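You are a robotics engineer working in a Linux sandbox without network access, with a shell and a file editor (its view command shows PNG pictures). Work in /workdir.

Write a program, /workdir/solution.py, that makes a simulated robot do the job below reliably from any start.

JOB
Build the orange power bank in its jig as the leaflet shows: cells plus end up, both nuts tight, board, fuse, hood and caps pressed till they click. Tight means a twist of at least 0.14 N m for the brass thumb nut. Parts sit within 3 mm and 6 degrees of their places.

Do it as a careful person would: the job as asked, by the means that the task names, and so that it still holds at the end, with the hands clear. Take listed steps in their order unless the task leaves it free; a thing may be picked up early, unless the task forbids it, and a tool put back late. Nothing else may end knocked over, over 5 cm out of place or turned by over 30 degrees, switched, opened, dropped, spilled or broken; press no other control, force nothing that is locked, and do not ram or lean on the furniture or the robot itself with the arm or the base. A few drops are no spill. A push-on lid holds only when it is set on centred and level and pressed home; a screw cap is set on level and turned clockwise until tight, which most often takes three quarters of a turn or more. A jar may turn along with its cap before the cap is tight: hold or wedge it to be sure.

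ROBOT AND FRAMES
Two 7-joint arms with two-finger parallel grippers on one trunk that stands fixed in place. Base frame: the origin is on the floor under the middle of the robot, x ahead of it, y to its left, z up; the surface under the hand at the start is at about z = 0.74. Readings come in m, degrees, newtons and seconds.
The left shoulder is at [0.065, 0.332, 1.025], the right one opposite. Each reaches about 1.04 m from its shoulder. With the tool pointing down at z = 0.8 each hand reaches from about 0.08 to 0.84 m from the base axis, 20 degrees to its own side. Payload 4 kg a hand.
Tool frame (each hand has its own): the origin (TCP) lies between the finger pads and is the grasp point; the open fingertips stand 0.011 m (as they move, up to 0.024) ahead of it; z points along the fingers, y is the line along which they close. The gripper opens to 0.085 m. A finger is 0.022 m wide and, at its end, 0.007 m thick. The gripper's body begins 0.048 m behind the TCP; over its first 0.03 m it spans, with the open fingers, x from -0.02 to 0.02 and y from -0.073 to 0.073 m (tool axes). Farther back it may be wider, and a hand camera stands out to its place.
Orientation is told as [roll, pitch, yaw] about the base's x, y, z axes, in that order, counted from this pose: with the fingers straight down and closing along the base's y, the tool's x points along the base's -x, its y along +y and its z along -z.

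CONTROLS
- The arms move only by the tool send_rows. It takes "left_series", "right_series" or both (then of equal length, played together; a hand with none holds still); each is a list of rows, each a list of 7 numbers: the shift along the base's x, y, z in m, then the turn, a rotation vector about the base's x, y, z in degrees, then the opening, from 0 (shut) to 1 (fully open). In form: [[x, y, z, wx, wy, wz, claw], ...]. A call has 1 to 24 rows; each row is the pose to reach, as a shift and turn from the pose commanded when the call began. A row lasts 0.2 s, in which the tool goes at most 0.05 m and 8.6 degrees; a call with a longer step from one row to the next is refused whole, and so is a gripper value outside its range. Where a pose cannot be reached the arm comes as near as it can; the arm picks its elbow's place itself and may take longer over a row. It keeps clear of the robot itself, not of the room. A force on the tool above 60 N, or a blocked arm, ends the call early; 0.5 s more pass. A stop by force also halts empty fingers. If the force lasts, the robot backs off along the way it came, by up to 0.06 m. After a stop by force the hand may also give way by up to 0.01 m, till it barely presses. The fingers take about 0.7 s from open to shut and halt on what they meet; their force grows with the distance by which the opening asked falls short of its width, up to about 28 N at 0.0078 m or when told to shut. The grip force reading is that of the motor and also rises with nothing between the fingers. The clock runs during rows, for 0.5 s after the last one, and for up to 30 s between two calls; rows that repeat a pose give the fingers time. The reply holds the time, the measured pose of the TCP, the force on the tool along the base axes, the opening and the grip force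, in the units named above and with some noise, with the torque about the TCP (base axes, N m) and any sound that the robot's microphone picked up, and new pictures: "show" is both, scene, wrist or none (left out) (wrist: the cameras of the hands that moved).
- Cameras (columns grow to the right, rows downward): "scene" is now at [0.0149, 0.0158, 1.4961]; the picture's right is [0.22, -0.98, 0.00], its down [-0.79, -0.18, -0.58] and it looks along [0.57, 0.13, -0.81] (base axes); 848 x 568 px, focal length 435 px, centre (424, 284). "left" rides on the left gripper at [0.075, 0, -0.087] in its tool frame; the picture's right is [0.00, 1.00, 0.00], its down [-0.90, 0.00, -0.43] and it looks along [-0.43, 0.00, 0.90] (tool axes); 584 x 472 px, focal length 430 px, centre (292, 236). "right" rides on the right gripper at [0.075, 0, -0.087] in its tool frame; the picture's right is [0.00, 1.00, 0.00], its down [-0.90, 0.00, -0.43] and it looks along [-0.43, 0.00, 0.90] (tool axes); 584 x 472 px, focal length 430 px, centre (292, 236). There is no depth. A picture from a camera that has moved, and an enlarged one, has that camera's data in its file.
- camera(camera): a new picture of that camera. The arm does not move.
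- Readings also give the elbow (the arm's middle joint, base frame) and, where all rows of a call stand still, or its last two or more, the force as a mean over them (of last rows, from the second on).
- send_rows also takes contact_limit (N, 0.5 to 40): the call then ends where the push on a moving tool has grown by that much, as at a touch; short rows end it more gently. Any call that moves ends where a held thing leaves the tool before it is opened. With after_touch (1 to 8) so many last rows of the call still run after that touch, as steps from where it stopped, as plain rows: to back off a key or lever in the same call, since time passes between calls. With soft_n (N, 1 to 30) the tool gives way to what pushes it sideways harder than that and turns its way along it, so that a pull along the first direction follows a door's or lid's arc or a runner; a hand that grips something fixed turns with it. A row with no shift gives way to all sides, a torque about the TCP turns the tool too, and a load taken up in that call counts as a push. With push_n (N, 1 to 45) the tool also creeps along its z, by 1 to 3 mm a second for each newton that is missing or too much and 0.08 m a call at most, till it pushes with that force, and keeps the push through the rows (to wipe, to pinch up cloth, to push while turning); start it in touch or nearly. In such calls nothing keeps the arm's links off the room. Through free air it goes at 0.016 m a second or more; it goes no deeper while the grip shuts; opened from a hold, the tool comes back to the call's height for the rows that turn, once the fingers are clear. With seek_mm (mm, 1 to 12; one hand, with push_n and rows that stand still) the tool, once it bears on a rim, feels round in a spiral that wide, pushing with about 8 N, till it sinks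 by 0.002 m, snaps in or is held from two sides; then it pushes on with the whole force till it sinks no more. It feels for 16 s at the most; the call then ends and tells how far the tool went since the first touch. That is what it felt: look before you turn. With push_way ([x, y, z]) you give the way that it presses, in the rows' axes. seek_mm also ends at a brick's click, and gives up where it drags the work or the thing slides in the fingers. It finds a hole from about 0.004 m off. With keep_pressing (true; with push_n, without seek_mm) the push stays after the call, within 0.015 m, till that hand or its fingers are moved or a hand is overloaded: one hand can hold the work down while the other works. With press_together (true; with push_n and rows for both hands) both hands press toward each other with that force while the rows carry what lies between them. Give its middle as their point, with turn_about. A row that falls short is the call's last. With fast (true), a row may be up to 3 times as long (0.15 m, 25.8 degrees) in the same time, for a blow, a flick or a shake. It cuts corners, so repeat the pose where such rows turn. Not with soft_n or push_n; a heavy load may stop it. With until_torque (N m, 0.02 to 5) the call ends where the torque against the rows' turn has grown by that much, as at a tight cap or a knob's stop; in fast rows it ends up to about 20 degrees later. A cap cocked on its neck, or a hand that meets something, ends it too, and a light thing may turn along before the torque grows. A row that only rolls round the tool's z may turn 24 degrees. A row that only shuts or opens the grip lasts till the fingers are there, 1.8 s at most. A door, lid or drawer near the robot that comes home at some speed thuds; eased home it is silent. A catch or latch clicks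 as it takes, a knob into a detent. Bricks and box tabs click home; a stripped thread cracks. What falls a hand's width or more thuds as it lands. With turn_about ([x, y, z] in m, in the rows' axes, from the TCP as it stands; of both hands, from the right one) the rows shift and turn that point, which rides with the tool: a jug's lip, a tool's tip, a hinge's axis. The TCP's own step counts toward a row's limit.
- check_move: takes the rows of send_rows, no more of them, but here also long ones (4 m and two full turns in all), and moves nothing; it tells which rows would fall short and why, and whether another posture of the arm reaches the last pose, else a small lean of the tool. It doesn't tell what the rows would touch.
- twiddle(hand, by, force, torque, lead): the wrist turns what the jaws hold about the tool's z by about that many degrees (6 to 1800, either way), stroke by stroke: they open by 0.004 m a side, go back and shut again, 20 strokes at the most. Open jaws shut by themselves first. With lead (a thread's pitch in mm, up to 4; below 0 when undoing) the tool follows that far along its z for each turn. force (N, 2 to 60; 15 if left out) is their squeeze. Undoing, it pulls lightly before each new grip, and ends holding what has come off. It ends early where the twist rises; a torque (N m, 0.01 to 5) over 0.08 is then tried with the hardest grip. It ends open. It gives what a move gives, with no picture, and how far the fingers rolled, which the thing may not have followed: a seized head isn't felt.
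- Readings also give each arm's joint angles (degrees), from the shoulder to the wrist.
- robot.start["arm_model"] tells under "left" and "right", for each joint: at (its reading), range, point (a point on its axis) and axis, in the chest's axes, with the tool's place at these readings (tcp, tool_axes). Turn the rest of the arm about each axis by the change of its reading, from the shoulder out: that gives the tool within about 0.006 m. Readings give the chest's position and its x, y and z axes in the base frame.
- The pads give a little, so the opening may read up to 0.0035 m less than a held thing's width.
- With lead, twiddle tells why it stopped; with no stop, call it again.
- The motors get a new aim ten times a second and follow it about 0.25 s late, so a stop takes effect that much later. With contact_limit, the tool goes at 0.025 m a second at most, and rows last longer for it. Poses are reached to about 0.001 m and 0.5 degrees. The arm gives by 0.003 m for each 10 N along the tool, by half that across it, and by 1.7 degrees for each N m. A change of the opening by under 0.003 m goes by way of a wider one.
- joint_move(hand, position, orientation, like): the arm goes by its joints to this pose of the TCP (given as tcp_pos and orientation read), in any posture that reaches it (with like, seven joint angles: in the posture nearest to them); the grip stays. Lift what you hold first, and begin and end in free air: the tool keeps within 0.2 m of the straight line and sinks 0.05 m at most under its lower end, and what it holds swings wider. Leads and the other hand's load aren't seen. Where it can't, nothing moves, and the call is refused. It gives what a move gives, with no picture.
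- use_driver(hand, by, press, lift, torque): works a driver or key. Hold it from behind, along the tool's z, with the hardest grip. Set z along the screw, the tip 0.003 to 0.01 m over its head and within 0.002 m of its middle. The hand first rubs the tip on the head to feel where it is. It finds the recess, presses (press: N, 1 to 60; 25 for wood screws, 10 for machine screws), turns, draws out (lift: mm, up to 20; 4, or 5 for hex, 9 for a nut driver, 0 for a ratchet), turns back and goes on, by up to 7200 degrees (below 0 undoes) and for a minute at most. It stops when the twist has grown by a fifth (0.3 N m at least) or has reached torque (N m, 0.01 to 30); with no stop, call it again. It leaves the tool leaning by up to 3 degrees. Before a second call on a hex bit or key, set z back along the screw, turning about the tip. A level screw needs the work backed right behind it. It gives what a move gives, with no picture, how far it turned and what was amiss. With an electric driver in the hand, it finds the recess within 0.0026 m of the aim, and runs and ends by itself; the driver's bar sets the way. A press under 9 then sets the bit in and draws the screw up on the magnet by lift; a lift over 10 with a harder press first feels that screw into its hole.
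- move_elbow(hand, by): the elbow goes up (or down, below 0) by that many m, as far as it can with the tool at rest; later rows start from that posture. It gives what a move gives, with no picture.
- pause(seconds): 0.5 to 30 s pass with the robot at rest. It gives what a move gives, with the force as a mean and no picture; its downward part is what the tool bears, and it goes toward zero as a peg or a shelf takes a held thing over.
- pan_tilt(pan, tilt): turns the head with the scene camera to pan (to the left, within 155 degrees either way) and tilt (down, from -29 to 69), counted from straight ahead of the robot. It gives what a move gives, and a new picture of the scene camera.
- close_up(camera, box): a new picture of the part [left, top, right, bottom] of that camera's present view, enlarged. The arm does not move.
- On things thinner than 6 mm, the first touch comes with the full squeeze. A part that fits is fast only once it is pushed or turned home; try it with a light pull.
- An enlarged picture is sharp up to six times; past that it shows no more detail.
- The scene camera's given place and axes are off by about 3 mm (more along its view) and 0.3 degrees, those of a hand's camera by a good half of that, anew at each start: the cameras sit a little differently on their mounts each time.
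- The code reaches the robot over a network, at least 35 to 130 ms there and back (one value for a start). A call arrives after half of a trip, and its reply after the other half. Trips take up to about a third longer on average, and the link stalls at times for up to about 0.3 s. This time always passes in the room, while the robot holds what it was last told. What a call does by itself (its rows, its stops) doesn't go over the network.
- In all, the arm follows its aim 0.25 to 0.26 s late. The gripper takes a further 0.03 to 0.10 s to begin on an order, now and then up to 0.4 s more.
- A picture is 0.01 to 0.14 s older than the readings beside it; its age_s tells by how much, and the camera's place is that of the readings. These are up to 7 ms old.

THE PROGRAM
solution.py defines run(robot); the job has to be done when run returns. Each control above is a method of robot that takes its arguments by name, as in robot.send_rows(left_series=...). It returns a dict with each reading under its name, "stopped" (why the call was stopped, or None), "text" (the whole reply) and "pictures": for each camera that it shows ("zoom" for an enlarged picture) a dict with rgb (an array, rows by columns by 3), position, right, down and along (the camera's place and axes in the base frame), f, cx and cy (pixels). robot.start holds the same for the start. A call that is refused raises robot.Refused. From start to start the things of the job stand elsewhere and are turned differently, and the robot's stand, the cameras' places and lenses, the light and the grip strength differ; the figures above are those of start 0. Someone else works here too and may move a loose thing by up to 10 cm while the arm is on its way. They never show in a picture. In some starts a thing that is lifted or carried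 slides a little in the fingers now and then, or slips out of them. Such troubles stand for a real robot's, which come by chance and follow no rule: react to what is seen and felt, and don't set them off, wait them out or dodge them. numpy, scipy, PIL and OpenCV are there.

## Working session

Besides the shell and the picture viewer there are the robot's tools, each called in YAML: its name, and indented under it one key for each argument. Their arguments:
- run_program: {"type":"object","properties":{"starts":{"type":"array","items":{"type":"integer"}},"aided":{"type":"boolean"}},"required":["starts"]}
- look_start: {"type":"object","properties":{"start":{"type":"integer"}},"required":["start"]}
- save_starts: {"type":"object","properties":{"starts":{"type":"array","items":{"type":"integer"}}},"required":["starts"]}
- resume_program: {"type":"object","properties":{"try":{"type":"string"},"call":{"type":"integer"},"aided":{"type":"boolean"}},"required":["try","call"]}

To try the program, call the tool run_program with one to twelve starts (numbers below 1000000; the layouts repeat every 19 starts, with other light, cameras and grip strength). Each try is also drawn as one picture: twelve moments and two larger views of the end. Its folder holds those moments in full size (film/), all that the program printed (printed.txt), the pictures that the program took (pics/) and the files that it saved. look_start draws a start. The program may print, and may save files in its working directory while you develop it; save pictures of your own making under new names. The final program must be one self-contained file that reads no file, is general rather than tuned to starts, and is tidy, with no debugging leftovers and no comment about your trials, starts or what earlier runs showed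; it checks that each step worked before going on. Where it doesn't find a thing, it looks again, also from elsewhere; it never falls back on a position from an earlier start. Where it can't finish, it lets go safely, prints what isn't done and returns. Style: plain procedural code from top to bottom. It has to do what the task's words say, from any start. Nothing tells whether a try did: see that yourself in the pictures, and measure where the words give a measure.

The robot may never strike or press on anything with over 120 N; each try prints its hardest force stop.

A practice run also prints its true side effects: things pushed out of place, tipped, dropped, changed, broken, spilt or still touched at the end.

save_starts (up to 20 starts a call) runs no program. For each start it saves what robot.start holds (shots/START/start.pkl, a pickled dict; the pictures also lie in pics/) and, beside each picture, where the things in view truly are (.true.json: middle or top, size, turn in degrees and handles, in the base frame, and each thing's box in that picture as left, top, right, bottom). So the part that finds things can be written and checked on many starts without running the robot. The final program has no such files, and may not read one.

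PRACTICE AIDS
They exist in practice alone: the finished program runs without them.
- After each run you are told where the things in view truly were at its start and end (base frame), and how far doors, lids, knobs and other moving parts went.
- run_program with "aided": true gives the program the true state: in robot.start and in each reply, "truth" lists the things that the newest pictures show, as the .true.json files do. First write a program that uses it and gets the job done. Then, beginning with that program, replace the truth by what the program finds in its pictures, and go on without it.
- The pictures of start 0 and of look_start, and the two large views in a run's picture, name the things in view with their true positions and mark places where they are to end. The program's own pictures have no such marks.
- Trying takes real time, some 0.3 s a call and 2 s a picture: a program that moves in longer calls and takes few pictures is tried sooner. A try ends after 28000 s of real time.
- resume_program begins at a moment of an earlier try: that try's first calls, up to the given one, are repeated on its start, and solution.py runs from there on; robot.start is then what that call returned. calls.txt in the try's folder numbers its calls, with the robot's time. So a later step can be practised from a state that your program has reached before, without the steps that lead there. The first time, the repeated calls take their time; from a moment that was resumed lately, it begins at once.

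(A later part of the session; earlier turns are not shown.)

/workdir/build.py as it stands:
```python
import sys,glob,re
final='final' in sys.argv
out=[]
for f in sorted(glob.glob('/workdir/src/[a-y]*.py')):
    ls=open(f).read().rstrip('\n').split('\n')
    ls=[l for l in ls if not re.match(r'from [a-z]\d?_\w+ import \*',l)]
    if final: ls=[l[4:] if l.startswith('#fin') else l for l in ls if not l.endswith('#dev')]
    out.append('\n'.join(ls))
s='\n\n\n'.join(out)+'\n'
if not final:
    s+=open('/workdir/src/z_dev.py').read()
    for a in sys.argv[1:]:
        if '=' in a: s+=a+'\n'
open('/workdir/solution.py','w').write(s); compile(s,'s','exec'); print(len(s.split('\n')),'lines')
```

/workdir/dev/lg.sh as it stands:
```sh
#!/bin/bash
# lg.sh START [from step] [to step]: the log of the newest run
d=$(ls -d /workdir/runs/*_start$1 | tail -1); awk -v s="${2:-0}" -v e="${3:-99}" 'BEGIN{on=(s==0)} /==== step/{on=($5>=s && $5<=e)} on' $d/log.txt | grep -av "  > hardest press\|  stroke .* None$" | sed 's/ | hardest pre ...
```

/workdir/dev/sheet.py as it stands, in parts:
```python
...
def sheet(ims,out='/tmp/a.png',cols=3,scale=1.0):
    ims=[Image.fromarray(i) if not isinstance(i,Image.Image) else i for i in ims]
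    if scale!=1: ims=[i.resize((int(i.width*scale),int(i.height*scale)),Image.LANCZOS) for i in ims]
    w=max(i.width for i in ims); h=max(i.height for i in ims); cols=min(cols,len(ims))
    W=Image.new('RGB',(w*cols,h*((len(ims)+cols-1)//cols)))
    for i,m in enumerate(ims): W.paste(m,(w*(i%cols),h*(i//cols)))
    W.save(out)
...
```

run_program:
  starts: [90]

```text
start 90: the program ran to its end; ended at 389 s after 137 calls; force stops 0; side effects: none; picture: runs/048_start90/film.png
truly, at the start (base frame, m): teal cell middle [0.736, 0.39, 0.775], turned -130.0 degrees; teal cell middle [0.736, 0.35, 0.775], turned -93.0 degrees; teal cell middle [0.736, 0.31, 0.775], turned -56.0 degrees; teal cell middle [0.736, 0.27, 0.775], turned -19.0 degrees; teal cell middle [0.671, 0.412, 0.772], turned -46.0 degrees; teal cell middle [0.694, 0.35, 0.775], turned 55.0 degrees; teal cell middle [0.694, 0.31, 0.775], turned 92.0 degrees; teal cell middle [0.694, 0.27, 0.775], turned 129.0 degrees; white cell spacer middle [0.463, -0.041, 0.746], turned -90.0 degrees; red contact plate middle [0.416, 0.316, 0.748], turned 11.0 degrees; brass thumb nut middle [0.769, 0.163, 0.745], turned 37.0 degrees; brass thumb nut middle [0.595, 0.006, 0.745], turned 168.0 degrees; blue control board middle [0.6, 0.397, 0.754], turned -90.0 degrees; yellow fuse middle [0.589, -0.139, 0.743], turned 117.0 degrees; orange hood middle [0.743, -0.057, 0.771], turned 133.0 degrees; black dust cap middle [0.474, -0.079, 0.753], turned 164.0 degrees
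truly, at the end (base frame, m): teal cell middle [0.736, 0.39, 0.775], turned -130.0 degrees; teal cell middle [0.736, 0.35, 0.775], turned -93.0 degrees; teal cell middle [0.736, 0.31, 0.775], turned -56.0 degrees; teal cell middle [0.736, 0.27, 0.775], turned -19.0 degrees; teal cell middle [0.671, 0.412, 0.772], turned -46.0 degrees; teal cell middle [0.694, 0.35, 0.775], turned 55.0 degrees; teal cell middle [0.694, 0.31, 0.775], turned 92.0 degrees; teal cell middle [0.694, 0.27, 0.775], turned 129.0 degrees; white cell spacer middle [0.463, -0.041, 0.746], turned -90.0 degrees; red contact plate middle [0.416, 0.316, 0.748], turned 11.0 degrees; brass thumb nut middle [0.769, 0.163, 0.745], turned 37.0 degrees; brass thumb nut middle [0.595, 0.006, 0.745], turned 168.0 degrees; blue control board middle [0.6, 0.397, 0.754], turned -90.0 degrees; yellow fuse middle [0.589, -0.139, 0.743], turned 117.0 degrees; orange hood middle [0.743, -0.057, 0.771], turned 133.0 degrees; blue button cap middle [0.704, 0.198, 0.746], turned -119.0 degrees
[389s] The power bank is built.
```

```bash
cd /workdir; W=200 dev/lg.sh 90 | tail -60; python build.py final
```

```text
52 #23 cal left 0.93 [590.  155.  739.7] [-1.4 -0.  -2.8 -0.  -0.   0.1]
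93 #43 cal right 0.93 [590.1 155.2 739.6] [-0.2 -0.7  3.5  0.   0.   0. ]
93 #43 ==== step 0 hood cpu 3
93 #43 dry hood 3 10 [440.  -50.  979.7] 82
110 #49     [-3.2, 51.6, 12.5, 118.2, -80.8, 101.5, -59.1] [0.3872, 0.3544, 1.284] [-0.3  0.5 -0.4] [ 0.  -0.3 -0.9]
122 #52 dry hood 3 100 [440.  -50.  979.7] 82
137 #58     [-3.1, 51.3, 12.8, 118.4, -80.9, 101.4, -19.0] [0.3885, 0.3541, 1.2863] [-0.4  0.4  0.5] [ 0.9 -0.1  0.1]
150 #63 dry hood 4 10 [440.   20.  979.7] 146
162 #67     [-2.3, 8.9, 0.5, 107.0, -49.1, 70.3, -65.2] [0.1236, 0.3367, 1.4438] [-1.4 -0.4 -0.1] [ 0.2 -0.3 -0.2]
172 #70 dry hood 4 100 [440.   20.  979.7] 146
183 #74     [-2.5, 9.2, 0.4, 106.6, -48.7, 70.5, -65.7] [0.1283, 0.3373, 1.4403] [-0.2  1.2 -0.9] [ 0.2  0.  -0. ]
191 #77 ==== step 1 plate cpu 10
191 #77 dry plate 1 10 [440.   20.  979.7] 51
207 #82     [-3.1, 44.5, 20.1, 120.6, -77.5, 99.8, -82.6] [0.3572, 0.3514, 1.3228] [1.1 1.4 0.7] [ 0.  -0.3  0.3]
218 #85 dry plate 1 100 [440.   20.  979.7] 51
232 #89     [-3.8, 44.5, 19.2, 120.7, -77.4, 99.6, -82.5] [0.353, 0.3534, 1.3229] [0.  0.9 1.4] [ 0.4 -0.   0.3]
244 #92 ==== step 2 board cpu 15
244 #92 dry board 1 10 [440.   20.  979.7] 59
260 #97     [-4.2, 36.9, 15.6, 114.4, -70.0, 96.5, 45.0] [0.3127, 0.3525, 1.3603] [0.1 0.9 0.8] [ 0.4 -0.2  0.3]
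270 #100 dry board 1 100 [440.   20.  979.7] 59
283 #104     [-4.2, 41.6, 13.5, 106.0, -72.2, 95.7, 41.1] [0.3399, 0.3558, 1.3356] [ 0.8 -1.5  2.4] [-0.1 -0.1  0.4]
293 #107 ==== step 3 fuse cpu 22
293 #107 dry fuse 3 10 [440.  -50.  979.7] 114
308 #112     [-4.2, 50.9, 4.3, 119.0, -83.6, 94.4, 60.2] [0.3852, 0.3585, 1.2919] [-0.8 -0.4  0.4] [ 0.1 -0.2  0.7]
318 #115 dry fuse 3 100 [440.  -50.  979.7] 114
331 #119     [-4.1, 50.9, 4.8, 119.0, -83.9, 94.8, -59.7] [0.3861, 0.3559, 1.2895] [1.1 0.8 0.4] [-0.1 -0.1  0.6]
341 #122 ==== step 4 black cap cpu 25
341 #122 dry black cap 3 10 [440.  -50.  979.7] 117
356 #127     [-4.1, 50.8, 4.2, 119.3, -84.1, 94.1, -59.2] [0.3893, 0.3568, 1.2883] [-0.4  0.6  0.3] [ 0.1 -0.3  0.2]
366 #130 dry black cap 3 100 [440.  -50.  979.7] 117
379 #134     [-4.2, 50.8, 3.9, 119.3, -84.1, 94.0, 60.6] [0.3847, 0.3595, 1.2896] [-0.8 -0.4  0.9] [0.3 0.2 0.3]
389 #137 !! The power bank is built.
389 #137 end real 252 cpu 28
1674 lines
```

```bash
cd /workdir; python build.py final; grep -c "dev_\|def dry" solution.py; cp solution.py /tmp/final_2.py; diff /tmp/final_1.py solution.py | grep -c '^[<>]'; awk 'length>128' solution.py
```

```text
1674 lines
0
40
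```

run_program:
  starts: [97,98,99,100,101,102,103,104,105,106,109,110]

```text
start 97: the program ran to its end; ended at 2325 s after 1714 calls; force stops 0; side effects: bank button is still touched; picture: runs/049_start97/film.png
truly, at the start (base frame, m): teal cell middle [0.736, 0.44, 0.775], turned -130.0 degrees; teal cell middle [0.736, 0.4, 0.775], turned -93.0 degrees; teal cell middle [0.736, 0.36, 0.775], turned -56.0 degrees; teal cell middle [0.736, 0.32, 0.775], turned -19.0 degrees; teal cell middle [0.694, 0.44, 0.775], turned 18.0 degrees; teal cell middle [0.694, 0.4, 0.775], turned 55.0 degrees; teal cell middle [0.694, 0.36, 0.775], turned 92.0 degrees; teal cell middle [0.694, 0.32, 0.775], turned 129.0 degrees; white cell spacer middle [0.516, -0.027, 0.746], turned -86.0 degrees; red contact plate middle [0.46, 0.144, 0.748], turned 66.0 degrees; brass thumb nut middle [0.728, 0.211, 0.745], turned -127.0 degrees; brass thumb nut middle [0.653, 0.266, 0.745], turned -68.0 degrees; blue control board middle [0.493, 0.317, 0.748], turned -97.0 degrees; yellow fuse middle [0.507, -0.137, 0.743], turned 49.0 degrees; orange hood middle [0.725, 0.05, 0.771], turned 94.0 degrees; blue button cap middle [0.689, 0.161, 0.746], turned 140.0 degrees
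truly, at the end (base frame, m): orange hood middle [0.59, 0.205, 0.814], turned -90.0 degrees; blue button cap middle [0.101, 0.397, 0.747], turned 166.0 degrees; black dust cap middle [0.582, 0.229, 0.847], turned -90.0 degrees; black dust cap middle [0.582, 0.181, 0.847], turned 90.0 degrees; black cell case middle [0.59, 0.205, 0.783], turned -90.0 degrees; blue phone body middle [0.59, -0.57, 0.744], turned 0.0 degrees; red press pad middle [0.59, -0.24, 0.744], turned 0.0 degrees
Trouble: the fingers did not get hold of the plate.
Trouble: the blue cap slipped out of the left hand.
Trouble: the blue cap slipped out of the right hand.
Trouble: no blue cap was found.
Trouble: no blue cap was found.
Trouble: no blue cap was found.
Trouble: no blue cap was found.
Trouble: no blue cap was found.
Trouble: no blue cap was found.
Not done: blue cap.

start 98: the program ran to its end; ended at 1468 s after 1003 calls; force stops 0; side effects: none; picture: runs/049_start98/film.png
truly, at the start (base frame, m): teal cell middle [0.686, 0.39, 0.775], turned -130.0 degrees; teal cell middle [0.686, 0.35, 0.775], turned -93.0 degrees; teal cell middle [0.686, 0.31, 0.775], turned -56.0 degrees; teal cell middle [0.686, 0.27, 0.775], turned -19.0 degrees; teal cell middle [0.644, 0.39, 0.775], turned 18.0 degrees; teal cell middle [0.644, 0.35, 0.775], turned 55.0 degrees; teal cell middle [0.644, 0.31, 0.775], turned 92.0 degrees; teal cell middle [0.644, 0.27, 0.775], turned 129.0 degrees; white cell spacer middle [0.427, -0.062, 0.746], turned -92.0 degrees; red contact plate middle [0.358, 0.198, 0.748], turned 41.0 degrees; brass thumb nut middle [0.654, 0.167, 0.745], turned 124.0 degrees; brass thumb nut middle [0.502, -0.06, 0.745], turned 178.0 degrees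; blue control board middle [0.578, 0.345, 0.757], turned -95.0 degrees; yellow fuse middle [0.667, -0.103, 0.743], turned 174.0 degrees; orange hood middle [0.671, -0.027, 0.771], turned 165.0 degrees; blue button cap middle [0.622, 0.071, 0.746], turned 136.0 degrees
truly, at the end (base frame, m): teal cell middle [0.529, 0.143, 0.78], turned -54.0 degrees; teal cell middle [0.528, 0.167, 0.78], turned 7.0 degrees; teal cell middle [0.528, 0.19, 0.78], turned 110.0 degrees; white cell spacer middle [0.54, 0.155, 0.807], turned -90.0 degrees; red contact plate middle [0.54, 0.154, 0.821], turned -90.0 degrees; blue control board middle [0.54, 0.154, 0.831], turned -90.0 degrees; orange hood middle [0.54, 0.155, 0.814], turned -90.0 degrees; blue button cap middle [0.532, 0.155, 0.847], turned 121.0 degrees; black dust cap middle [0.532, 0.179, 0.847], turned 90.0 degrees; black dust cap middle [0.532, 0.131, 0.847], turned -90.0 degrees; red press pad middle [0.54, -0.29, 0.744], turned 0.0 degrees; black cell case middle [0.54, 0.155, 0.783], turned -90.0 degrees; blue phone body middle [0.54, -0.62, 0.744], turned 0.0 degrees; red press pad middle [0.54, -0.203, 0.744], turned 0.0 degrees
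Trouble: the fingers did not get hold of the plate.
The power bank is built.

start 99: the program ran to its end; ended at 1509 s after 1020 calls; force stops 0; side effects: none; picture: runs/049_start99/film.png
truly, at the start (base frame, m): teal cell middle [0.686, 0.39, 0.775], turned -130.0 degrees; teal cell middle [0.686, 0.35, 0.775], turned -93.0 degrees; teal cell middle [0.686, 0.31, 0.775], turned -56.0 degrees; teal cell middle [0.686, 0.27, 0.775], turned -19.0 degrees; teal cell middle [0.644, 0.39, 0.775], turned 18.0 degrees; teal cell middle [0.644, 0.35, 0.775], turned 55.0 degrees; teal cell middle [0.644, 0.31, 0.775], turned 92.0 degrees; teal cell middle [0.644, 0.27, 0.775], turned 129.0 degrees; white cell spacer middle [0.463, -0.026, 0.746], turned -57.0 degrees; red contact plate middle [0.387, 0.164, 0.748], turned 120.0 degrees; brass thumb nut middle [0.663, 0.108, 0.745], turned 15.0 degrees; brass thumb nut middle [0.556, -0.016, 0.745], turned -80.0 degrees; blue control board middle [0.564, 0.344, 0.757], turned -91.0 degrees; yellow fuse middle [0.481, -0.135, 0.743], turned -167.0 degrees; orange hood middle [0.683, -0.039, 0.771], turned 77.0 degrees; blue button cap middle [0.613, 0.199, 0.746], turned 40.0 degrees
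truly, at the end (base frame, m): teal cell middle [0.528, 0.118, 0.78], turned -166.0 degrees; teal cell middle [0.528, 0.143, 0.78], turned 142.0 degrees; white cell spacer middle [0.54, 0.155, 0.807], turned -90.0 degrees; red contact plate middle [0.54, 0.155, 0.821], turned -90.0 degrees; brass thumb nut middle [0.549, 0.098, 0.82], turned -59.0 degrees; blue control board middle [0.54, 0.155, 0.831], turned -90.0 degrees; yellow fuse middle [0.551, 0.154, 0.833], turned -91.0 degrees; orange hood middle [0.54, 0.155, 0.814], turned -90.0 degrees; blue button cap middle [0.532, 0.155, 0.847], turned -46.0 degrees; black dust cap middle [0.532, 0.131, 0.847], turned 90.0 degrees; black dust cap middle [0.532, 0.179, 0.847], turned 90.0 degrees; red press pad middle [0.54, -0.29, 0.744], turned 0.0 degrees; black cell case middle [0.54, 0.155, 0.783], turned -90.0 degrees; blue phone body middle [0.54, -0.62, 0.744], turned 0.0 degrees; red press pad middle [0.54, -0.203, 0.744], turned 0.0 degrees
Trouble: the left arm finds no way.
Trouble: the fingers did not get hold of the hood.
The power bank is built.

start 100: the program ran to its end; ended at 1513 s after 1062 calls; force stops 0; side effects: none; picture: runs/049_start100/film.png
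truly, at the start (base frame, m): teal cell middle [0.736, 0.39, 0.775], turned -130.0 degrees; teal cell middle [0.736, 0.35, 0.775], turned -93.0 degrees; teal cell middle [0.736, 0.31, 0.775], turned -56.0 degrees; teal cell middle [0.736, 0.27, 0.775], turned -19.0 degrees; teal cell middle [0.694, 0.39, 0.775], turned 18.0 degrees; teal cell middle [0.694, 0.35, 0.775], turned 55.0 degrees; teal cell middle [0.694, 0.31, 0.775], turned 92.0 degrees; teal cell middle [0.694, 0.27, 0.775], turned 129.0 degrees; white cell spacer middle [0.457, 0.045, 0.746], turned -55.0 degrees; red contact plate middle [0.432, 0.308, 0.748], turned -75.0 degrees; brass thumb nut middle [0.585, 0.011, 0.745], turned 64.0 degrees; brass thumb nut middle [0.728, 0.156, 0.745], turned -56.0 degrees; blue control board middle [0.627, 0.309, 0.756], turned -83.0 degrees; yellow fuse middle [0.541, -0.148, 0.743], turned 51.0 degrees; orange hood middle [0.686, -0.02, 0.771], turned -90.0 degrees; blue button cap middle [0.683, 0.107, 0.746], turned -39.0 degrees
truly, at the end (base frame, m): blue control board middle [0.591, 0.155, 0.831], turned -90.0 degrees; orange hood middle [0.59, 0.155, 0.814], turned -90.0 degrees; blue button cap middle [0.582, 0.155, 0.847], turned 46.0 degrees; black dust cap middle [0.582, 0.179, 0.847], turned -90.0 degrees; black dust cap middle [0.582, 0.131, 0.847], turned -90.0 degrees; red press pad middle [0.59, -0.29, 0.744], turned 0.0 degrees; black cell case middle [0.59, 0.155, 0.783], turned -90.0 degrees; blue phone body middle [0.59, -0.62, 0.744], turned 0.0 degrees
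Trouble: the fingers did not get hold of the blue cap.
The power bank is built.

start 101: the program ran to its end; ended at 1573 s after 1084 calls; force stops 0; side effects: none; picture: runs/049_start101/film.png
truly, at the start (base frame, m): teal cell middle [0.686, 0.39, 0.775], turned -130.0 degrees; teal cell middle [0.686, 0.35, 0.775], turned -93.0 degrees; teal cell middle [0.686, 0.31, 0.775], turned -56.0 degrees; teal cell middle [0.686, 0.27, 0.775], turned -19.0 degrees; teal cell middle [0.644, 0.39, 0.775], turned 18.0 degrees; teal cell middle [0.644, 0.35, 0.775], turned 55.0 degrees; teal cell middle [0.644, 0.31, 0.775], turned 92.0 degrees; teal cell middle [0.644, 0.27, 0.775], turned 129.0 degrees; white cell spacer middle [0.406, -0.021, 0.746], turned -109.0 degrees; red contact plate middle [0.48, 0.396, 0.755], turned 64.0 degrees; brass thumb nut middle [0.636, 0.178, 0.745], turned 15.0 degrees; blue control board middle [0.57, 0.339, 0.757], turned -87.0 degrees; yellow fuse middle [0.491, -0.066, 0.743], turned 70.0 degrees; orange hood middle [0.655, 0.02, 0.771], turned 106.0 degrees; blue button cap middle [0.624, 0.127, 0.746], turned 12.0 degrees; black dust cap middle [0.556, 0.042, 0.746], turned -50.0 degrees
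truly, at the end (base frame, m): blue control board middle [0.54, 0.155, 0.831], turned -90.0 degrees; orange hood middle [0.54, 0.155, 0.814], turned -90.0 degrees; blue button cap middle [0.532, 0.155, 0.847], turned -74.0 degrees; black dust cap middle [0.532, 0.131, 0.847], turned 90.0 degrees; black dust cap middle [0.532, 0.179, 0.847], turned -90.0 degrees; red press pad middle [0.54, -0.29, 0.744], turned 0.0 degrees; black cell case middle [0.54, 0.155, 0.783], turned -90.0 degrees; blue phone body middle [0.54, -0.62, 0.744], turned 0.0 degrees; red press pad middle [0.54, -0.203, 0.744], turned 0.0 degrees
Trouble: the black cap slipped out of the left hand.
Trouble: the left arm was stopped: stopped in row 1 (left hand): the held thing left the tool; the commanded pose is now the measured one.
The power bank is built.

start 102: the program ran to its end; ended at 1628 s after 1118 calls; force stops 0; side effects: none; picture: runs/049_start102/film.png
truly, at the start (base frame, m): teal cell middle [0.736, 0.49, 0.775], turned -130.0 degrees; teal cell middle [0.736, 0.45, 0.775], turned -93.0 degrees; teal cell middle [0.736, 0.41, 0.775], turned -56.0 degrees; teal cell middle [0.736, 0.37, 0.775], turned -19.0 degrees; teal cell middle [0.595, 0.533, 0.772], turned 61.0 degrees; teal cell middle [0.694, 0.45, 0.775], turned 55.0 degrees; teal cell middle [0.694, 0.41, 0.775], turned 92.0 degrees; teal cell middle [0.694, 0.37, 0.775], turned 129.0 degrees; white cell spacer middle [0.433, 0.165, 0.746], turned -62.0 degrees; red contact plate middle [0.407, 0.374, 0.748], turned -7.0 degrees; brass thumb nut middle [0.685, 0.288, 0.745], turned 65.0 degrees; brass thumb nut middle [0.666, 0.162, 0.745], turned 140.0 degrees; blue control board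 middle [0.629, 0.426, 0.757], turned -87.0 degrees; orange hood middle [0.743, 0.151, 0.771], turned -78.0 degrees; blue button cap middle [0.609, -0.071, 0.754], turned 18.0 degrees; black dust cap middle [0.465, 0.138, 0.753], turned -85.0 degrees
truly, at the end (base frame, m): teal cell middle [0.578, 0.291, 0.78], turned -177.0 degrees; teal cell middle [0.603, 0.219, 0.78], turned -85.0 degrees; teal cell middle [0.579, 0.267, 0.78], turned -13.0 degrees; teal cell middle [0.602, 0.243, 0.78], turned -36.0 degrees; teal cell middle [0.602, 0.292, 0.78], turned 52.0 degrees; teal cell middle [0.602, 0.267, 0.78], turned 40.0 degrees; teal cell middle [0.578, 0.243, 0.78], turned 80.0 degrees; teal cell middle [0.578, 0.219, 0.78], turned 139.0 degrees; white cell spacer middle [0.59, 0.255, 0.807], turned -90.0 degrees; brass thumb nut middle [0.599, 0.198, 0.82], turned 91.0 degrees; blue control board middle [0.591, 0.254, 0.831], turned -90.0 degrees; orange hood middle [0.59, 0.255, 0.814], turned -90.0 degrees; blue button cap middle [0.582, 0.255, 0.847], turned 2.0 degrees; black dust cap middle [0.582, 0.279, 0.847], turned -90.0 degrees; black dust cap middle [0.582, 0.231, 0.847], turned -90.0 degrees; blue phone body middle [0.59, -0.52, 0.744], turned 0.0 degrees
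Trouble: the spacer slipped out of the left hand.
The power bank is built.

start 103: the program ran to its end; ended at 1496 s after 1039 calls; force stops 0; side effects: none; picture: runs/049_start103/film.png
truly, at the start (base frame, m): teal cell middle [0.686, 0.39, 0.775], turned -130.0 degrees; teal cell middle [0.686, 0.35, 0.775], turned -93.0 degrees; teal cell middle [0.686, 0.31, 0.775], turned -56.0 degrees; teal cell middle [0.686, 0.27, 0.775], turned -19.0 degrees; teal cell middle [0.644, 0.39, 0.775], turned 18.0 degrees; teal cell middle [0.644, 0.35, 0.775], turned 55.0 degrees; teal cell middle [0.644, 0.31, 0.775], turned 92.0 degrees; teal cell middle [0.644, 0.27, 0.775], turned 129.0 degrees; white cell spacer middle [0.442, -0.059, 0.746], turned -67.0 degrees; red contact plate middle [0.398, 0.164, 0.748], turned -102.0 degrees; brass thumb nut middle [0.589, -0.139, 0.745], turned 175.0 degrees; brass thumb nut middle [0.638, -0.152, 0.745], turned -67.0 degrees; blue control board middle [0.551, 0.392, 0.754], turned -90.0 degrees; yellow fuse middle [0.527, -0.018, 0.743], turned -59.0 degrees; orange hood middle [0.675, -0.046, 0.771], turned 165.0 degrees; blue button cap middle [0.572, 0.056, 0.747], turned 5.0 degrees
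truly, at the end (base frame, m): white cell spacer middle [0.54, 0.155, 0.807], turned -90.0 degrees; brass thumb nut middle [0.549, 0.098, 0.82], turned 141.0 degrees; brass thumb nut middle [0.549, 0.212, 0.82], turned -112.0 degrees; blue control board middle [0.541, 0.154, 0.831], turned -90.0 degrees; yellow fuse middle [0.552, 0.154, 0.833], turned -90.0 degrees; orange hood middle [0.54, 0.155, 0.814], turned -90.0 degrees; blue button cap middle [0.532, 0.155, 0.847], turned -23.0 degrees; black dust cap middle [0.532, 0.131, 0.847], turned -90.0 degrees; black dust cap middle [0.532, 0.179, 0.847], turned -90.0 degrees; red press pad middle [0.54, -0.29, 0.744], turned 0.0 degrees; black cell case middle [0.54, 0.155, 0.783], turned -90.0 degrees; blue phone body middle [0.54, -0.62, 0.744], turned 0.0 degrees; red press pad middle [0.54, -0.203, 0.744], turned 0.0 degrees
The power bank is built.

start 104: the program ran to its end; ended at 1551 s after 1075 calls; force stops 0; side effects: none; picture: runs/049_start104/film.png
truly, at the start (base frame, m): teal cell middle [0.686, 0.49, 0.775], turned -130.0 degrees; teal cell middle [0.686, 0.45, 0.775], turned -93.0 degrees; teal cell middle [0.686, 0.41, 0.775], turned -56.0 degrees; teal cell middle [0.686, 0.37, 0.775], turned -19.0 degrees; teal cell middle [0.644, 0.49, 0.775], turned 18.0 degrees; teal cell middle [0.644, 0.45, 0.775], turned 55.0 degrees; teal cell middle [0.644, 0.41, 0.775], turned 92.0 degrees; teal cell middle [0.644, 0.37, 0.775], turned 129.0 degrees; white cell spacer middle [0.43, 0.075, 0.746], turned -79.0 degrees; red contact plate middle [0.4, 0.268, 0.748], turned 15.0 degrees; brass thumb nut middle [0.68, 0.048, 0.745], turned -109.0 degrees; brass thumb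 nut middle [0.66, -0.037, 0.745], turned 23.0 degrees; blue control board middle [0.548, 0.489, 0.754], turned -87.0 degrees; yellow fuse middle [0.627, 0.24, 0.743], turned -112.0 degrees; orange hood middle [0.675, 0.152, 0.771], turned -2.0 degrees; blue button cap middle [0.523, -0.028, 0.746], turned -167.0 degrees
truly, at the end (base frame, m): brass thumb nut middle [0.549, 0.198, 0.82], turned -134.0 degrees; brass thumb nut middle [0.549, 0.312, 0.82], turned 79.0 degrees; blue control board middle [0.541, 0.254, 0.831], turned -90.0 degrees; orange hood middle [0.54, 0.255, 0.814], turned -90.0 degrees; blue button cap middle [0.532, 0.255, 0.847], turned 164.0 degrees; black dust cap middle [0.532, 0.279, 0.847], turned -90.0 degrees; black dust cap middle [0.532, 0.231, 0.847], turned -90.0 degrees; black cell case middle [0.54, 0.255, 0.783], turned -90.0 degrees; blue phone body middle [0.54, -0.52, 0.744], turned 0.0 degrees; white touch screen middle [0.54, -0.607, 0.75], turned 0.0 degrees; red press pad middle [0.54, -0.19, 0.744], turned 0.0 degrees
The power bank is built.

start 105: the program ran to its end; ended at 1210 s after 793 calls; force stops 0; side effects: none; picture: runs/049_start105/film.png
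truly, at the start (base frame, m): teal cell middle [0.686, 0.39, 0.775], turned -130.0 degrees; teal cell middle [0.686, 0.35, 0.775], turned -93.0 degrees; teal cell middle [0.686, 0.31, 0.775], turned -56.0 degrees; teal cell middle [0.686, 0.27, 0.775], turned -19.0 degrees; teal cell middle [0.569, 0.434, 0.772], turned 110.0 degrees; teal cell middle [0.644, 0.35, 0.775], turned 55.0 degrees; teal cell middle [0.644, 0.31, 0.775], turned 92.0 degrees; teal cell middle [0.644, 0.27, 0.775], turned 129.0 degrees; white cell spacer middle [0.409, 0.085, 0.746], turned -55.0 degrees; red contact plate middle [0.411, 0.313, 0.748], turned 99.0 degrees; brass thumb nut middle [0.718, 0.22, 0.745], turned 29.0 degrees; brass thumb nut middle [0.742, -0.106, 0.745], turned -157.0 degrees; blue control board middle [0.572, 0.325, 0.757], turned -89.0 degrees; yellow fuse middle [0.63, 0.178, 0.743], turned 33.0 degrees; orange hood middle [0.694, 0.032, 0.771], turned -123.0 degrees; blue button cap middle [0.497, 0.019, 0.746], turned 154.0 degrees
truly, at the end (base frame, m): teal cell middle [0.528, 0.167, 0.78], turned -160.0 degrees; teal cell middle [0.528, 0.144, 0.78], turned -13.0 degrees; teal cell middle [0.527, 0.12, 0.78], turned 51.0 degrees; teal cell middle [0.527, 0.192, 0.78], turned 132.0 degrees; white cell spacer middle [0.539, 0.156, 0.807], turned -91.0 degrees; red contact plate middle [0.54, 0.155, 0.821], turned -91.0 degrees; brass thumb nut middle [0.549, 0.212, 0.82], turned -35.0 degrees; brass thumb nut middle [0.742, -0.106, 0.745], turned -157.0 degrees; blue control board middle [0.572, 0.325, 0.757], turned -89.0 degrees; orange hood middle [0.694, 0.032, 0.771], turned -123.0 degrees; black dust cap middle [0.539, 0.037, 0.746], turned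 -99.0 degrees; black dust cap middle [0.461, -0.066, 0.746], turned 4.0 degrees; red press pad middle [0.54, -0.29, 0.744], turned 0.0 degrees; black cell case middle [0.54, 0.156, 0.783], turned -90.0 degrees; blue phone body middle [0.54, -0.62, 0.744], turned 0.0 degrees; red press pad middle [0.54, -0.203, 0.744], turned 0.0 degrees
Trouble: the nut slipped out of the left hand.
Trouble: the nut does not get tight.
Trouble: the nut does not get tight.
Trouble: the nut does not get tight.
Trouble: the nut does not get tight.
Trouble: the nut does not get tight.
Trouble: the nut does not get tight.
Trouble: the nut does not get tight.
Not done: nut, nut, board, fuse, hood, black cap, black cap, blue cap.

start 106: the program ran to its end; ended at 1554 s after 1074 calls; force stops 0; side effects: none; picture: runs/049_start106/film.png
truly, at the start (base frame, m): teal cell middle [0.686, 0.39, 0.775], turned -130.0 degrees; teal cell middle [0.686, 0.35, 0.775], turned -93.0 degrees; teal cell middle [0.686, 0.31, 0.775], turned -56.0 degrees; teal cell middle [0.686, 0.27, 0.775], turned -19.0 degrees; teal cell middle [0.644, 0.39, 0.775], turned 18.0 degrees; teal cell middle [0.644, 0.35, 0.775], turned 55.0 degrees; teal cell middle [0.644, 0.31, 0.775], turned 92.0 degrees; teal cell middle [0.644, 0.27, 0.775], turned 129.0 degrees; white cell spacer middle [0.5, -0.035, 0.746], turned -88.0 degrees; red contact plate middle [0.464, 0.383, 0.754], turned -18.0 degrees; brass thumb nut middle [0.696, 0.075, 0.745], turned 167.0 degrees; brass thumb nut middle [0.603, 0.103, 0.745], turned -110.0 degrees; blue control board middle [0.585, 0.339, 0.757], turned -84.0 degrees; yellow fuse middle [0.462, -0.063, 0.743], turned -109.0 degrees; orange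 hood middle [0.702, -0.09, 0.771], turned -103.0 degrees; blue button cap middle [0.653, 0.026, 0.746], turned 27.0 degrees
truly, at the end (base frame, m): blue control board middle [0.541, 0.155, 0.831], turned -90.0 degrees; orange hood middle [0.54, 0.155, 0.814], turned -90.0 degrees; blue button cap middle [0.532, 0.155, 0.847], turned 10.0 degrees; black dust cap middle [0.532, 0.179, 0.847], turned 90.0 degrees; black dust cap middle [0.532, 0.131, 0.847], turned 90.0 degrees; red press pad middle [0.54, -0.29, 0.744], turned 0.0 degrees; black cell case middle [0.54, 0.155, 0.783], turned -90.0 degrees; red press pad middle [0.485, -0.2, 0.744], turned -19.0 degrees; blue phone body middle [0.54, -0.62, 0.744], turned 0.0 degrees
Trouble: the fingers did not get hold of the black cap.
The power bank is built.

start 109: the program ran to its end; ended at 1487 s after 1042 calls; force stops 0; side effects: none; picture: runs/049_start109/film.png
truly, at the start (base frame, m): teal cell middle [0.736, 0.39, 0.775], turned -130.0 degrees; teal cell middle [0.736, 0.35, 0.775], turned -93.0 degrees; teal cell middle [0.736, 0.31, 0.775], turned -56.0 degrees; teal cell middle [0.736, 0.27, 0.775], turned -19.0 degrees; teal cell middle [0.671, 0.412, 0.772], turned -46.0 degrees; teal cell middle [0.694, 0.35, 0.775], turned 55.0 degrees; teal cell middle [0.694, 0.31, 0.775], turned 92.0 degrees; teal cell middle [0.694, 0.27, 0.775], turned 129.0 degrees; white cell spacer middle [0.463, -0.041, 0.746], turned -90.0 degrees; red contact plate middle [0.416, 0.316, 0.748], turned 11.0 degrees; brass thumb nut middle [0.769, 0.163, 0.745], turned 37.0 degrees; brass thumb nut middle [0.595, 0.006, 0.745], turned 168.0 degrees; blue control board middle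 [0.6, 0.396, 0.754], turned -90.0 degrees; yellow fuse middle [0.589, -0.14, 0.743], turned 117.0 degrees; orange hood middle [0.743, -0.058, 0.771], turned 133.0 degrees; black dust cap middle [0.474, -0.079, 0.753], turned 164.0 degrees
truly, at the end (base frame, m): blue control board middle [0.59, 0.154, 0.831], turned -90.0 degrees; yellow fuse middle [0.601, 0.154, 0.833], turned 90.0 degrees; orange hood middle [0.59, 0.155, 0.814], turned -90.0 degrees; blue button cap middle [0.582, 0.155, 0.847], turned -148.0 degrees; black dust cap middle [0.582, 0.179, 0.847], turned -90.0 degrees; black dust cap middle [0.582, 0.131, 0.847], turned -90.0 degrees; red press pad middle [0.59, -0.29, 0.744], turned 0.0 degrees; black cell case middle [0.59, 0.155, 0.783], turned -90.0 degrees; blue phone body middle [0.59, -0.62, 0.744], turned 0.0 degrees
The power bank is built.

start 110: the program ran to its end; ended at 1679 s after 1137 calls; force stops 0; side effects: none; picture: runs/049_start110/film.png
truly, at the start (base frame, m): teal cell middle [0.686, 0.39, 0.775], turned -130.0 degrees; teal cell middle [0.686, 0.35, 0.775], turned -93.0 degrees; teal cell middle [0.686, 0.31, 0.775], turned -56.0 degrees; teal cell middle [0.686, 0.27, 0.775], turned -19.0 degrees; teal cell middle [0.644, 0.39, 0.775], turned 18.0 degrees; teal cell middle [0.644, 0.35, 0.775], turned 55.0 degrees; teal cell middle [0.644, 0.31, 0.775], turned 92.0 degrees; teal cell middle [0.644, 0.27, 0.775], turned 129.0 degrees; white cell spacer middle [0.426, 0.064, 0.746], turned -99.0 degrees; red contact plate middle [0.309, 0.194, 0.748], turned -91.0 degrees; brass thumb nut middle [0.661, 0.107, 0.745], turned -155.0 degrees; brass thumb nut middle [0.727,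 0.054, 0.745], turned -6.0 degrees; blue control board middle [0.573, 0.378, 0.756], turned -74.0 degrees; yellow fuse middle [0.631, 0.176, 0.743], turned -143.0 degrees; orange hood middle [0.669, -0.087, 0.771], turned 85.0 degrees; blue button cap middle [0.515, 0.021, 0.746], turned 125.0 degrees
truly, at the end (base frame, m): teal cell middle [0.528, 0.119, 0.78], turned 171.0 degrees; teal cell middle [0.528, 0.167, 0.78], turned -94.0 degrees; teal cell middle [0.528, 0.192, 0.78], turned -62.0 degrees; teal cell middle [0.528, 0.144, 0.78], turned 81.0 degrees; white cell spacer middle [0.54, 0.155, 0.807], turned -90.0 degrees; red contact plate middle [0.541, 0.155, 0.821], turned -90.0 degrees; brass thumb nut middle [0.549, 0.098, 0.82], turned 98.0 degrees; brass thumb nut middle [0.549, 0.212, 0.82], turned 22.0 degrees; blue control board middle [0.573, 0.378, 0.756], turned -74.0 degrees; yellow fuse middle [0.631, 0.176, 0.743], turned -143.0 degrees; orange hood middle [0.669, -0.087, 0.771], turned 85.0 degrees; blue button cap middle [0.515, 0.021, 0.746], turned 125.0 degrees; black dust cap middle [0.462, -0.031, 0.746], turned 88.0 degrees; black dust cap middle [0.628, 0.057, 0.746], turned -74.0 degrees; red press pad middle [0.54, -0.29, 0.744], turned 0.0 degrees; black cell case middle [0.54, 0.155, 0.783], turned -90.0 degrees
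Trouble: the fingers did not get hold of the black cap.
Trouble: the nut slipped out of the left hand.
Trouble: the nut does not get tight.
Trouble: the nut does not get tight.
Trouble: the nut does not get tight.
Trouble: the nut does not get tight.
Trouble: the nut does not get tight.
Trouble: the nut does not get tight.
Trouble: the nut does not get tight.
Trouble: the nut does not get tight.
Not done: nut, nut, board, fuse, hood, black cap, black cap, blue cap.
```

```bash
cd /workdir; for d in runs/046_* runs/049_*; do echo -n "${d#runs/} tw=$(grep -c twiddle $d/calls.txt) runs: "; awk '{if($4=="send_rows"||$4=="twiddle")n++; else {if(n>=14)printf "%d ",n; n=0}} END{print ""}' $d/calls.txt; done; awk '{printf "%s:%s:%s ", $1, $2, substr($4,1,2)} END{print ""}' runs/049_start110/calls.txt | tr ' ' '\n' | grep -n ":tw" | tr '\n' ' '; echo; grep twiddle runs/049_start105/calls.txt | tr '\n' ' '
```

```text
046_start81 tw=0 runs: 14 14 97 94 17 
046_start82 tw=0 runs: 95 94 19 
046_start84 tw=0 runs: 93 92 22 
046_start86 tw=0 runs: 91 96 19 14 27 
046_start88 tw=0 runs: 14 16 15 92 97 20 
046_start89 tw=0 runs: 15 92 94 19 
046_start90 tw=0 runs: 96 95 21 
046_start92 tw=0 runs: 92 95 18 
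046_start93 tw=0 runs: 92 92 18 
046_start94 tw=0 runs: 94 98 16 
046_start95 tw=0 runs: 95 97 21 15 
046_start96 tw=0 runs: 94 92 16 
049_start100 tw=0 runs: 95 96 22 17 
049_start101 tw=0 runs: 14 96 97 16 15 18 
049_start102 tw=0 runs: 95 91 16 15 16 
049_start103 tw=0 runs: 96 98 20 17 14 
049_start104 tw=0 runs: 14 14 95 95 19 16 
049_start105 tw=7 runs: 126 27 24 27 25 26 25 
049_start106 tw=0 runs: 92 93 19 17 
049_start109 tw=0 runs: 95 94 16 17 
049_start110 tw=8 runs: 95 15 129 27 27 26 28 27 27 26 
049_start97 tw=0 runs: 96 94 20 17 14 
049_start98 tw=0 runs: 14 94 93 17 
049_start99 tw=0 runs: 91 94 18 20 
938:938:1362.9:tw 966:966:1408.6:tw 994:994:1453.4:tw 1021:1021:1496.2:tw 1050:1050:1540.5:tw 1078:1078:1584.2:tw 1106:1106:1627.7:tw 1133:1133:1670.7:tw 
629 933.0 s twiddle 657 978.9 s twiddle 682 1022.9 s twiddle 710 1068.9 s twiddle 736 1113.7 s twiddle 763 1158.1 s twiddle 789 1201.4 s twiddle 
```

View /workdir/runs/049_start105/film.png

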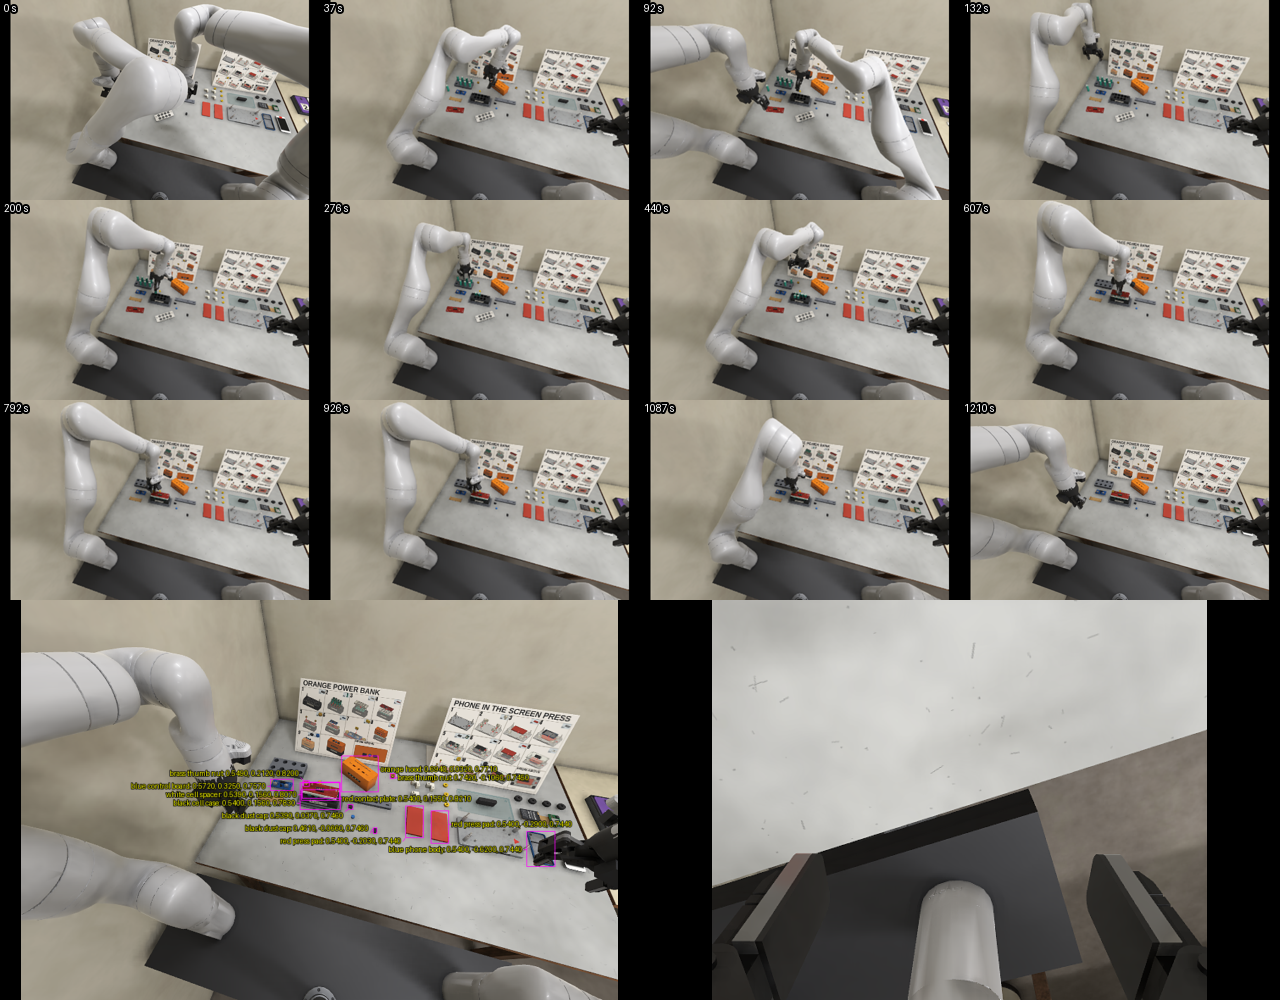

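```bash
cd /workdir; for s in 105 110; do d=runs/049_start$s; ls $d/pics | wc -l; ls $d/pics | grep png | tail -22 | tr '\n' ' '; echo; grep -n "close_up\|camera" $d/calls.txt | tail -22 | awk '{printf "%s:%s ", $2, substr($4,1,2)} END{print ""}'; done; cat dev/sheet.py | head -20
```

```text
170
389_zoom.png 400_zoom.png 403_zoom.png 408_zoom.png 413_zoom.png 427_zoom.png 438_zoom.png 442_zoom.png 448_zoom.png 452_zoom.png 464_zoom.png 476_zoom.png 480_zoom.png 486_zoom.png 492_zoom.png 505_left.png 508_left.png 512_left.png 517_zoom.png 523_zoom.png 528_zoom.png 541_zoom.png 
504.5:cl 515.9:cl 518.8:cl 524.5:cl 529.9:cl 548.0:cl 560.0:cl 564.3:cl 577.9:cl 581.9:cl 604.7:cl 615.8:cl 619.8:cl 627.5:cl 635.4:cl 652.1:ca 657.8:ca 665.0:ca 671.2:cl 678.3:cl 685.1:cl 700.5:cl 
242
606_zoom.png 617_zoom.png 621_zoom.png 626_zoom.png 630_zoom.png 642_left.png 645_left.png 649_left.png 654_zoom.png 660_zoom.png 667_zoom.png 680_zoom.png 788_zoom.png 792_zoom.png 798_zoom.png 803_zoom.png 820_zoom.png 825_zoom.png 831_zoom.png 844_zoom.png 846_zoom.png 859_zoom.png 
769.0:cl 779.9:cl 783.3:cl 791.9:cl 796.5:cl 809.9:ca 815.0:ca 821.9:ca 829.0:cl 836.4:cl 848.9:cl 865.1:cl 1031.0:cl 1034.8:cl 1041.3:cl 1048.7:cl 1070.2:cl 1080.9:cl 1094.9:cl 1113.9:cl 1115.1:cl 1134.1:cl 
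import pickle,sys
from PIL import Image
def sheet(ims,out='/tmp/a.png',cols=3,scale=1.0):
    ims=[Image.fromarray(i) if not isinstance(i,Image.Image) else i for i in ims]
    if scale!=1: ims=[i.resize((int(i.width*scale),int(i.height*scale)),Image.LANCZOS) for i in ims]
    w=max(i.width for i in ims); h=max(i.height for i in ims); cols=min(cols,len(ims))
    W=Image.new('RGB',(w*cols,h*((len(ims)+cols-1)//cols)))
    for i,m in enumerate(ims): W.paste(m,(w*(i%cols),h*(i//cols)))
    W.save(out)
def D(n): return pickle.load(open(f'/workdir/dev/data/{n}.pkl','rb'))
if __name__=='__main__':
    sheet([D(n)['rgb'] if '/' not in n else Image.open(n) for n in sys.argv[2:]],sys.argv[1])
```

```bash
cd /workdir/dev; python - <<'EOF'
from sheet import *
from PIL import ImageDraw
ims=[]
for s,ns in ((105,(486,492,517,523,528,541)),(110,(798,803,825,831,844,846))):
    for n in ns:
        im=Image.open(f'/workdir/runs/049_start{s}/pics/{n}_zoom.png').convert('RGB').crop((132,76,452,396)); ImageDraw.Draw(im).text((4,4),f'{s} {n}',fill=(255,0,0)); ims.append(im)
sheet(ims,cols=6,scale=.8)
EOF
ls /workdir/runs/049_start110/pics | grep png | tail -40 | head -20 | tr '\n' ' '
```

```text
489_zoom.png 495_zoom.png 500_zoom.png 505_zoom.png 509_zoom.png 515_zoom.png 520_zoom.png 525_zoom.png 530_zoom.png 534_zoom.png 550_zoom.png 555_zoom.png 560_zoom.png 571_zoom.png 582_zoom.png 586_zoom.png 591_zoom.png 596_zoom.png 606_zoom.png 617_zoom.png 
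```

View /tmp/a.png

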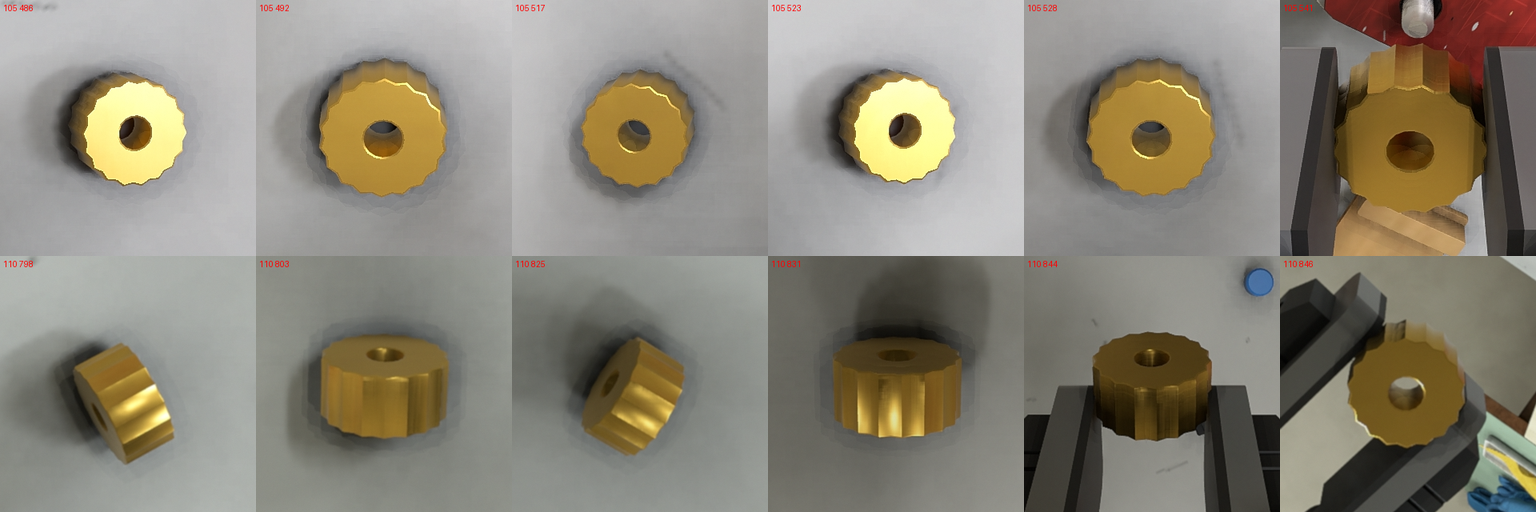

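```bash
cd /workdir; sed -n 540,556p runs/049_start105/calls.txt | tr '\n' ';'; cat > solution.py <<'EOF'
import numpy as np
def run(robot):
    def nuts(tag):
        r = robot.camera(camera="left")
        print(tag, [t for t in r["truth"] if "nut" in t["name"]])
    def rows(rs, **kw):
        return robot.send_rows(left_series=rs, **kw)
    r = robot.start
    print(r["left_tcp_pos"], r["left_orientation"], r["left_opening"])
    nuts("start")
EOF
```

```text
540 770.8 s send_rows;541 773.6 s send_rows;542 774.4 s send_rows;543 776.8 s send_rows;544 778.9 s send_rows;545 779.8 s send_rows;546 782.0 s send_rows;547 784.0 s send_rows;548 784.9 s send_rows;549 786.9 s send_rows;550 789.0 s send_rows;551 789.9 s send_rows;552 791.9 s send_rows;553 794.1 s send_rows;554 795.0 s send_rows;555 797.8 s send_rows;556 800.6 s send_rows;
```

resume_program:
  try: "049_start105"
  call: 551
  aided: true

```text
start 105: the program ran to its end; ended at 790 s after 1 calls; force stops 0; side effects: none; picture: runs/050_start105/film.png
truly, at the start (base frame, m): teal cell middle [0.686, 0.39, 0.775], turned -130.0 degrees; teal cell middle [0.686, 0.35, 0.775], turned -93.0 degrees; teal cell middle [0.686, 0.31, 0.775], turned -56.0 degrees; teal cell middle [0.686, 0.27, 0.775], turned -19.0 degrees; teal cell middle [0.569, 0.434, 0.772], turned 110.0 degrees; teal cell middle [0.644, 0.35, 0.775], turned 55.0 degrees; teal cell middle [0.644, 0.31, 0.775], turned 92.0 degrees; teal cell middle [0.644, 0.27, 0.775], turned 129.0 degrees; white cell spacer middle [0.409, 0.085, 0.746], turned -55.0 degrees; red contact plate middle [0.411, 0.313, 0.748], turned 99.0 degrees; brass thumb nut middle [0.718, 0.22, 0.745], turned 29.0 degrees; brass thumb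 nut middle [0.742, -0.106, 0.745], turned -157.0 degrees; blue control board middle [0.572, 0.325, 0.757], turned -89.0 degrees; yellow fuse middle [0.63, 0.178, 0.743], turned 33.0 degrees; orange hood middle [0.694, 0.032, 0.771], turned -123.0 degrees; blue button cap middle [0.497, 0.019, 0.746], turned 154.0 degrees
truly, at the end (base frame, m): teal cell middle [0.552, 0.168, 0.78], turned -156.0 degrees; teal cell middle [0.552, 0.144, 0.78], turned -60.0 degrees; teal cell middle [0.551, 0.192, 0.78], turned 92.0 degrees; teal cell middle [0.551, 0.119, 0.78], turned 53.0 degrees; white cell spacer middle [0.539, 0.156, 0.807], turned -90.0 degrees; red contact plate middle [0.54, 0.156, 0.821], turned -91.0 degrees; brass thumb nut middle [0.549, 0.213, 0.82], turned -173.0 degrees; brass thumb nut middle [0.742, -0.106, 0.745], turned -157.0 degrees; blue control board middle [0.572, 0.325, 0.757], turned -89.0 degrees; yellow fuse middle [0.63, 0.178, 0.743], turned 33.0 degrees; orange hood middle [0.694, 0.032, 0.771], turned -123.0 degrees; black dust cap middle [0.539, 0.037, 0.746], turned -99.0 degrees; black dust cap middle [0.461, -0.066, 0.746], turned 4.0 degrees; black cell case middle [0.54, 0.156, 0.783], turned -90.0 degrees; power bank leaflet middle [0.879, 0.131, 0.873], turned -89.0 degrees; red press pad middle [0.54, -0.29, 0.744], turned 0.0 degrees
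[0.5489, 0.2122, 0.8439] [-0.1, 0.0, 132.0] 0.0259
start [{'name': 'brass thumb nut', 'centre': [0.549, 0.213, 0.82], 'size': [0.02, 0.02, 0.01], 'yaw': -173.0, 'tilt': 180, 'foot_top_z': [0.815, 0.825]}, {'name': 'brass thumb nut', 'centre': [0.742, -0.106, 0.745], 'size': [0.02, 0.02, 0.01], 'yaw': -157.0, 'tilt': 0, 'foot_top_z': [0.74, 0.75]}]
```

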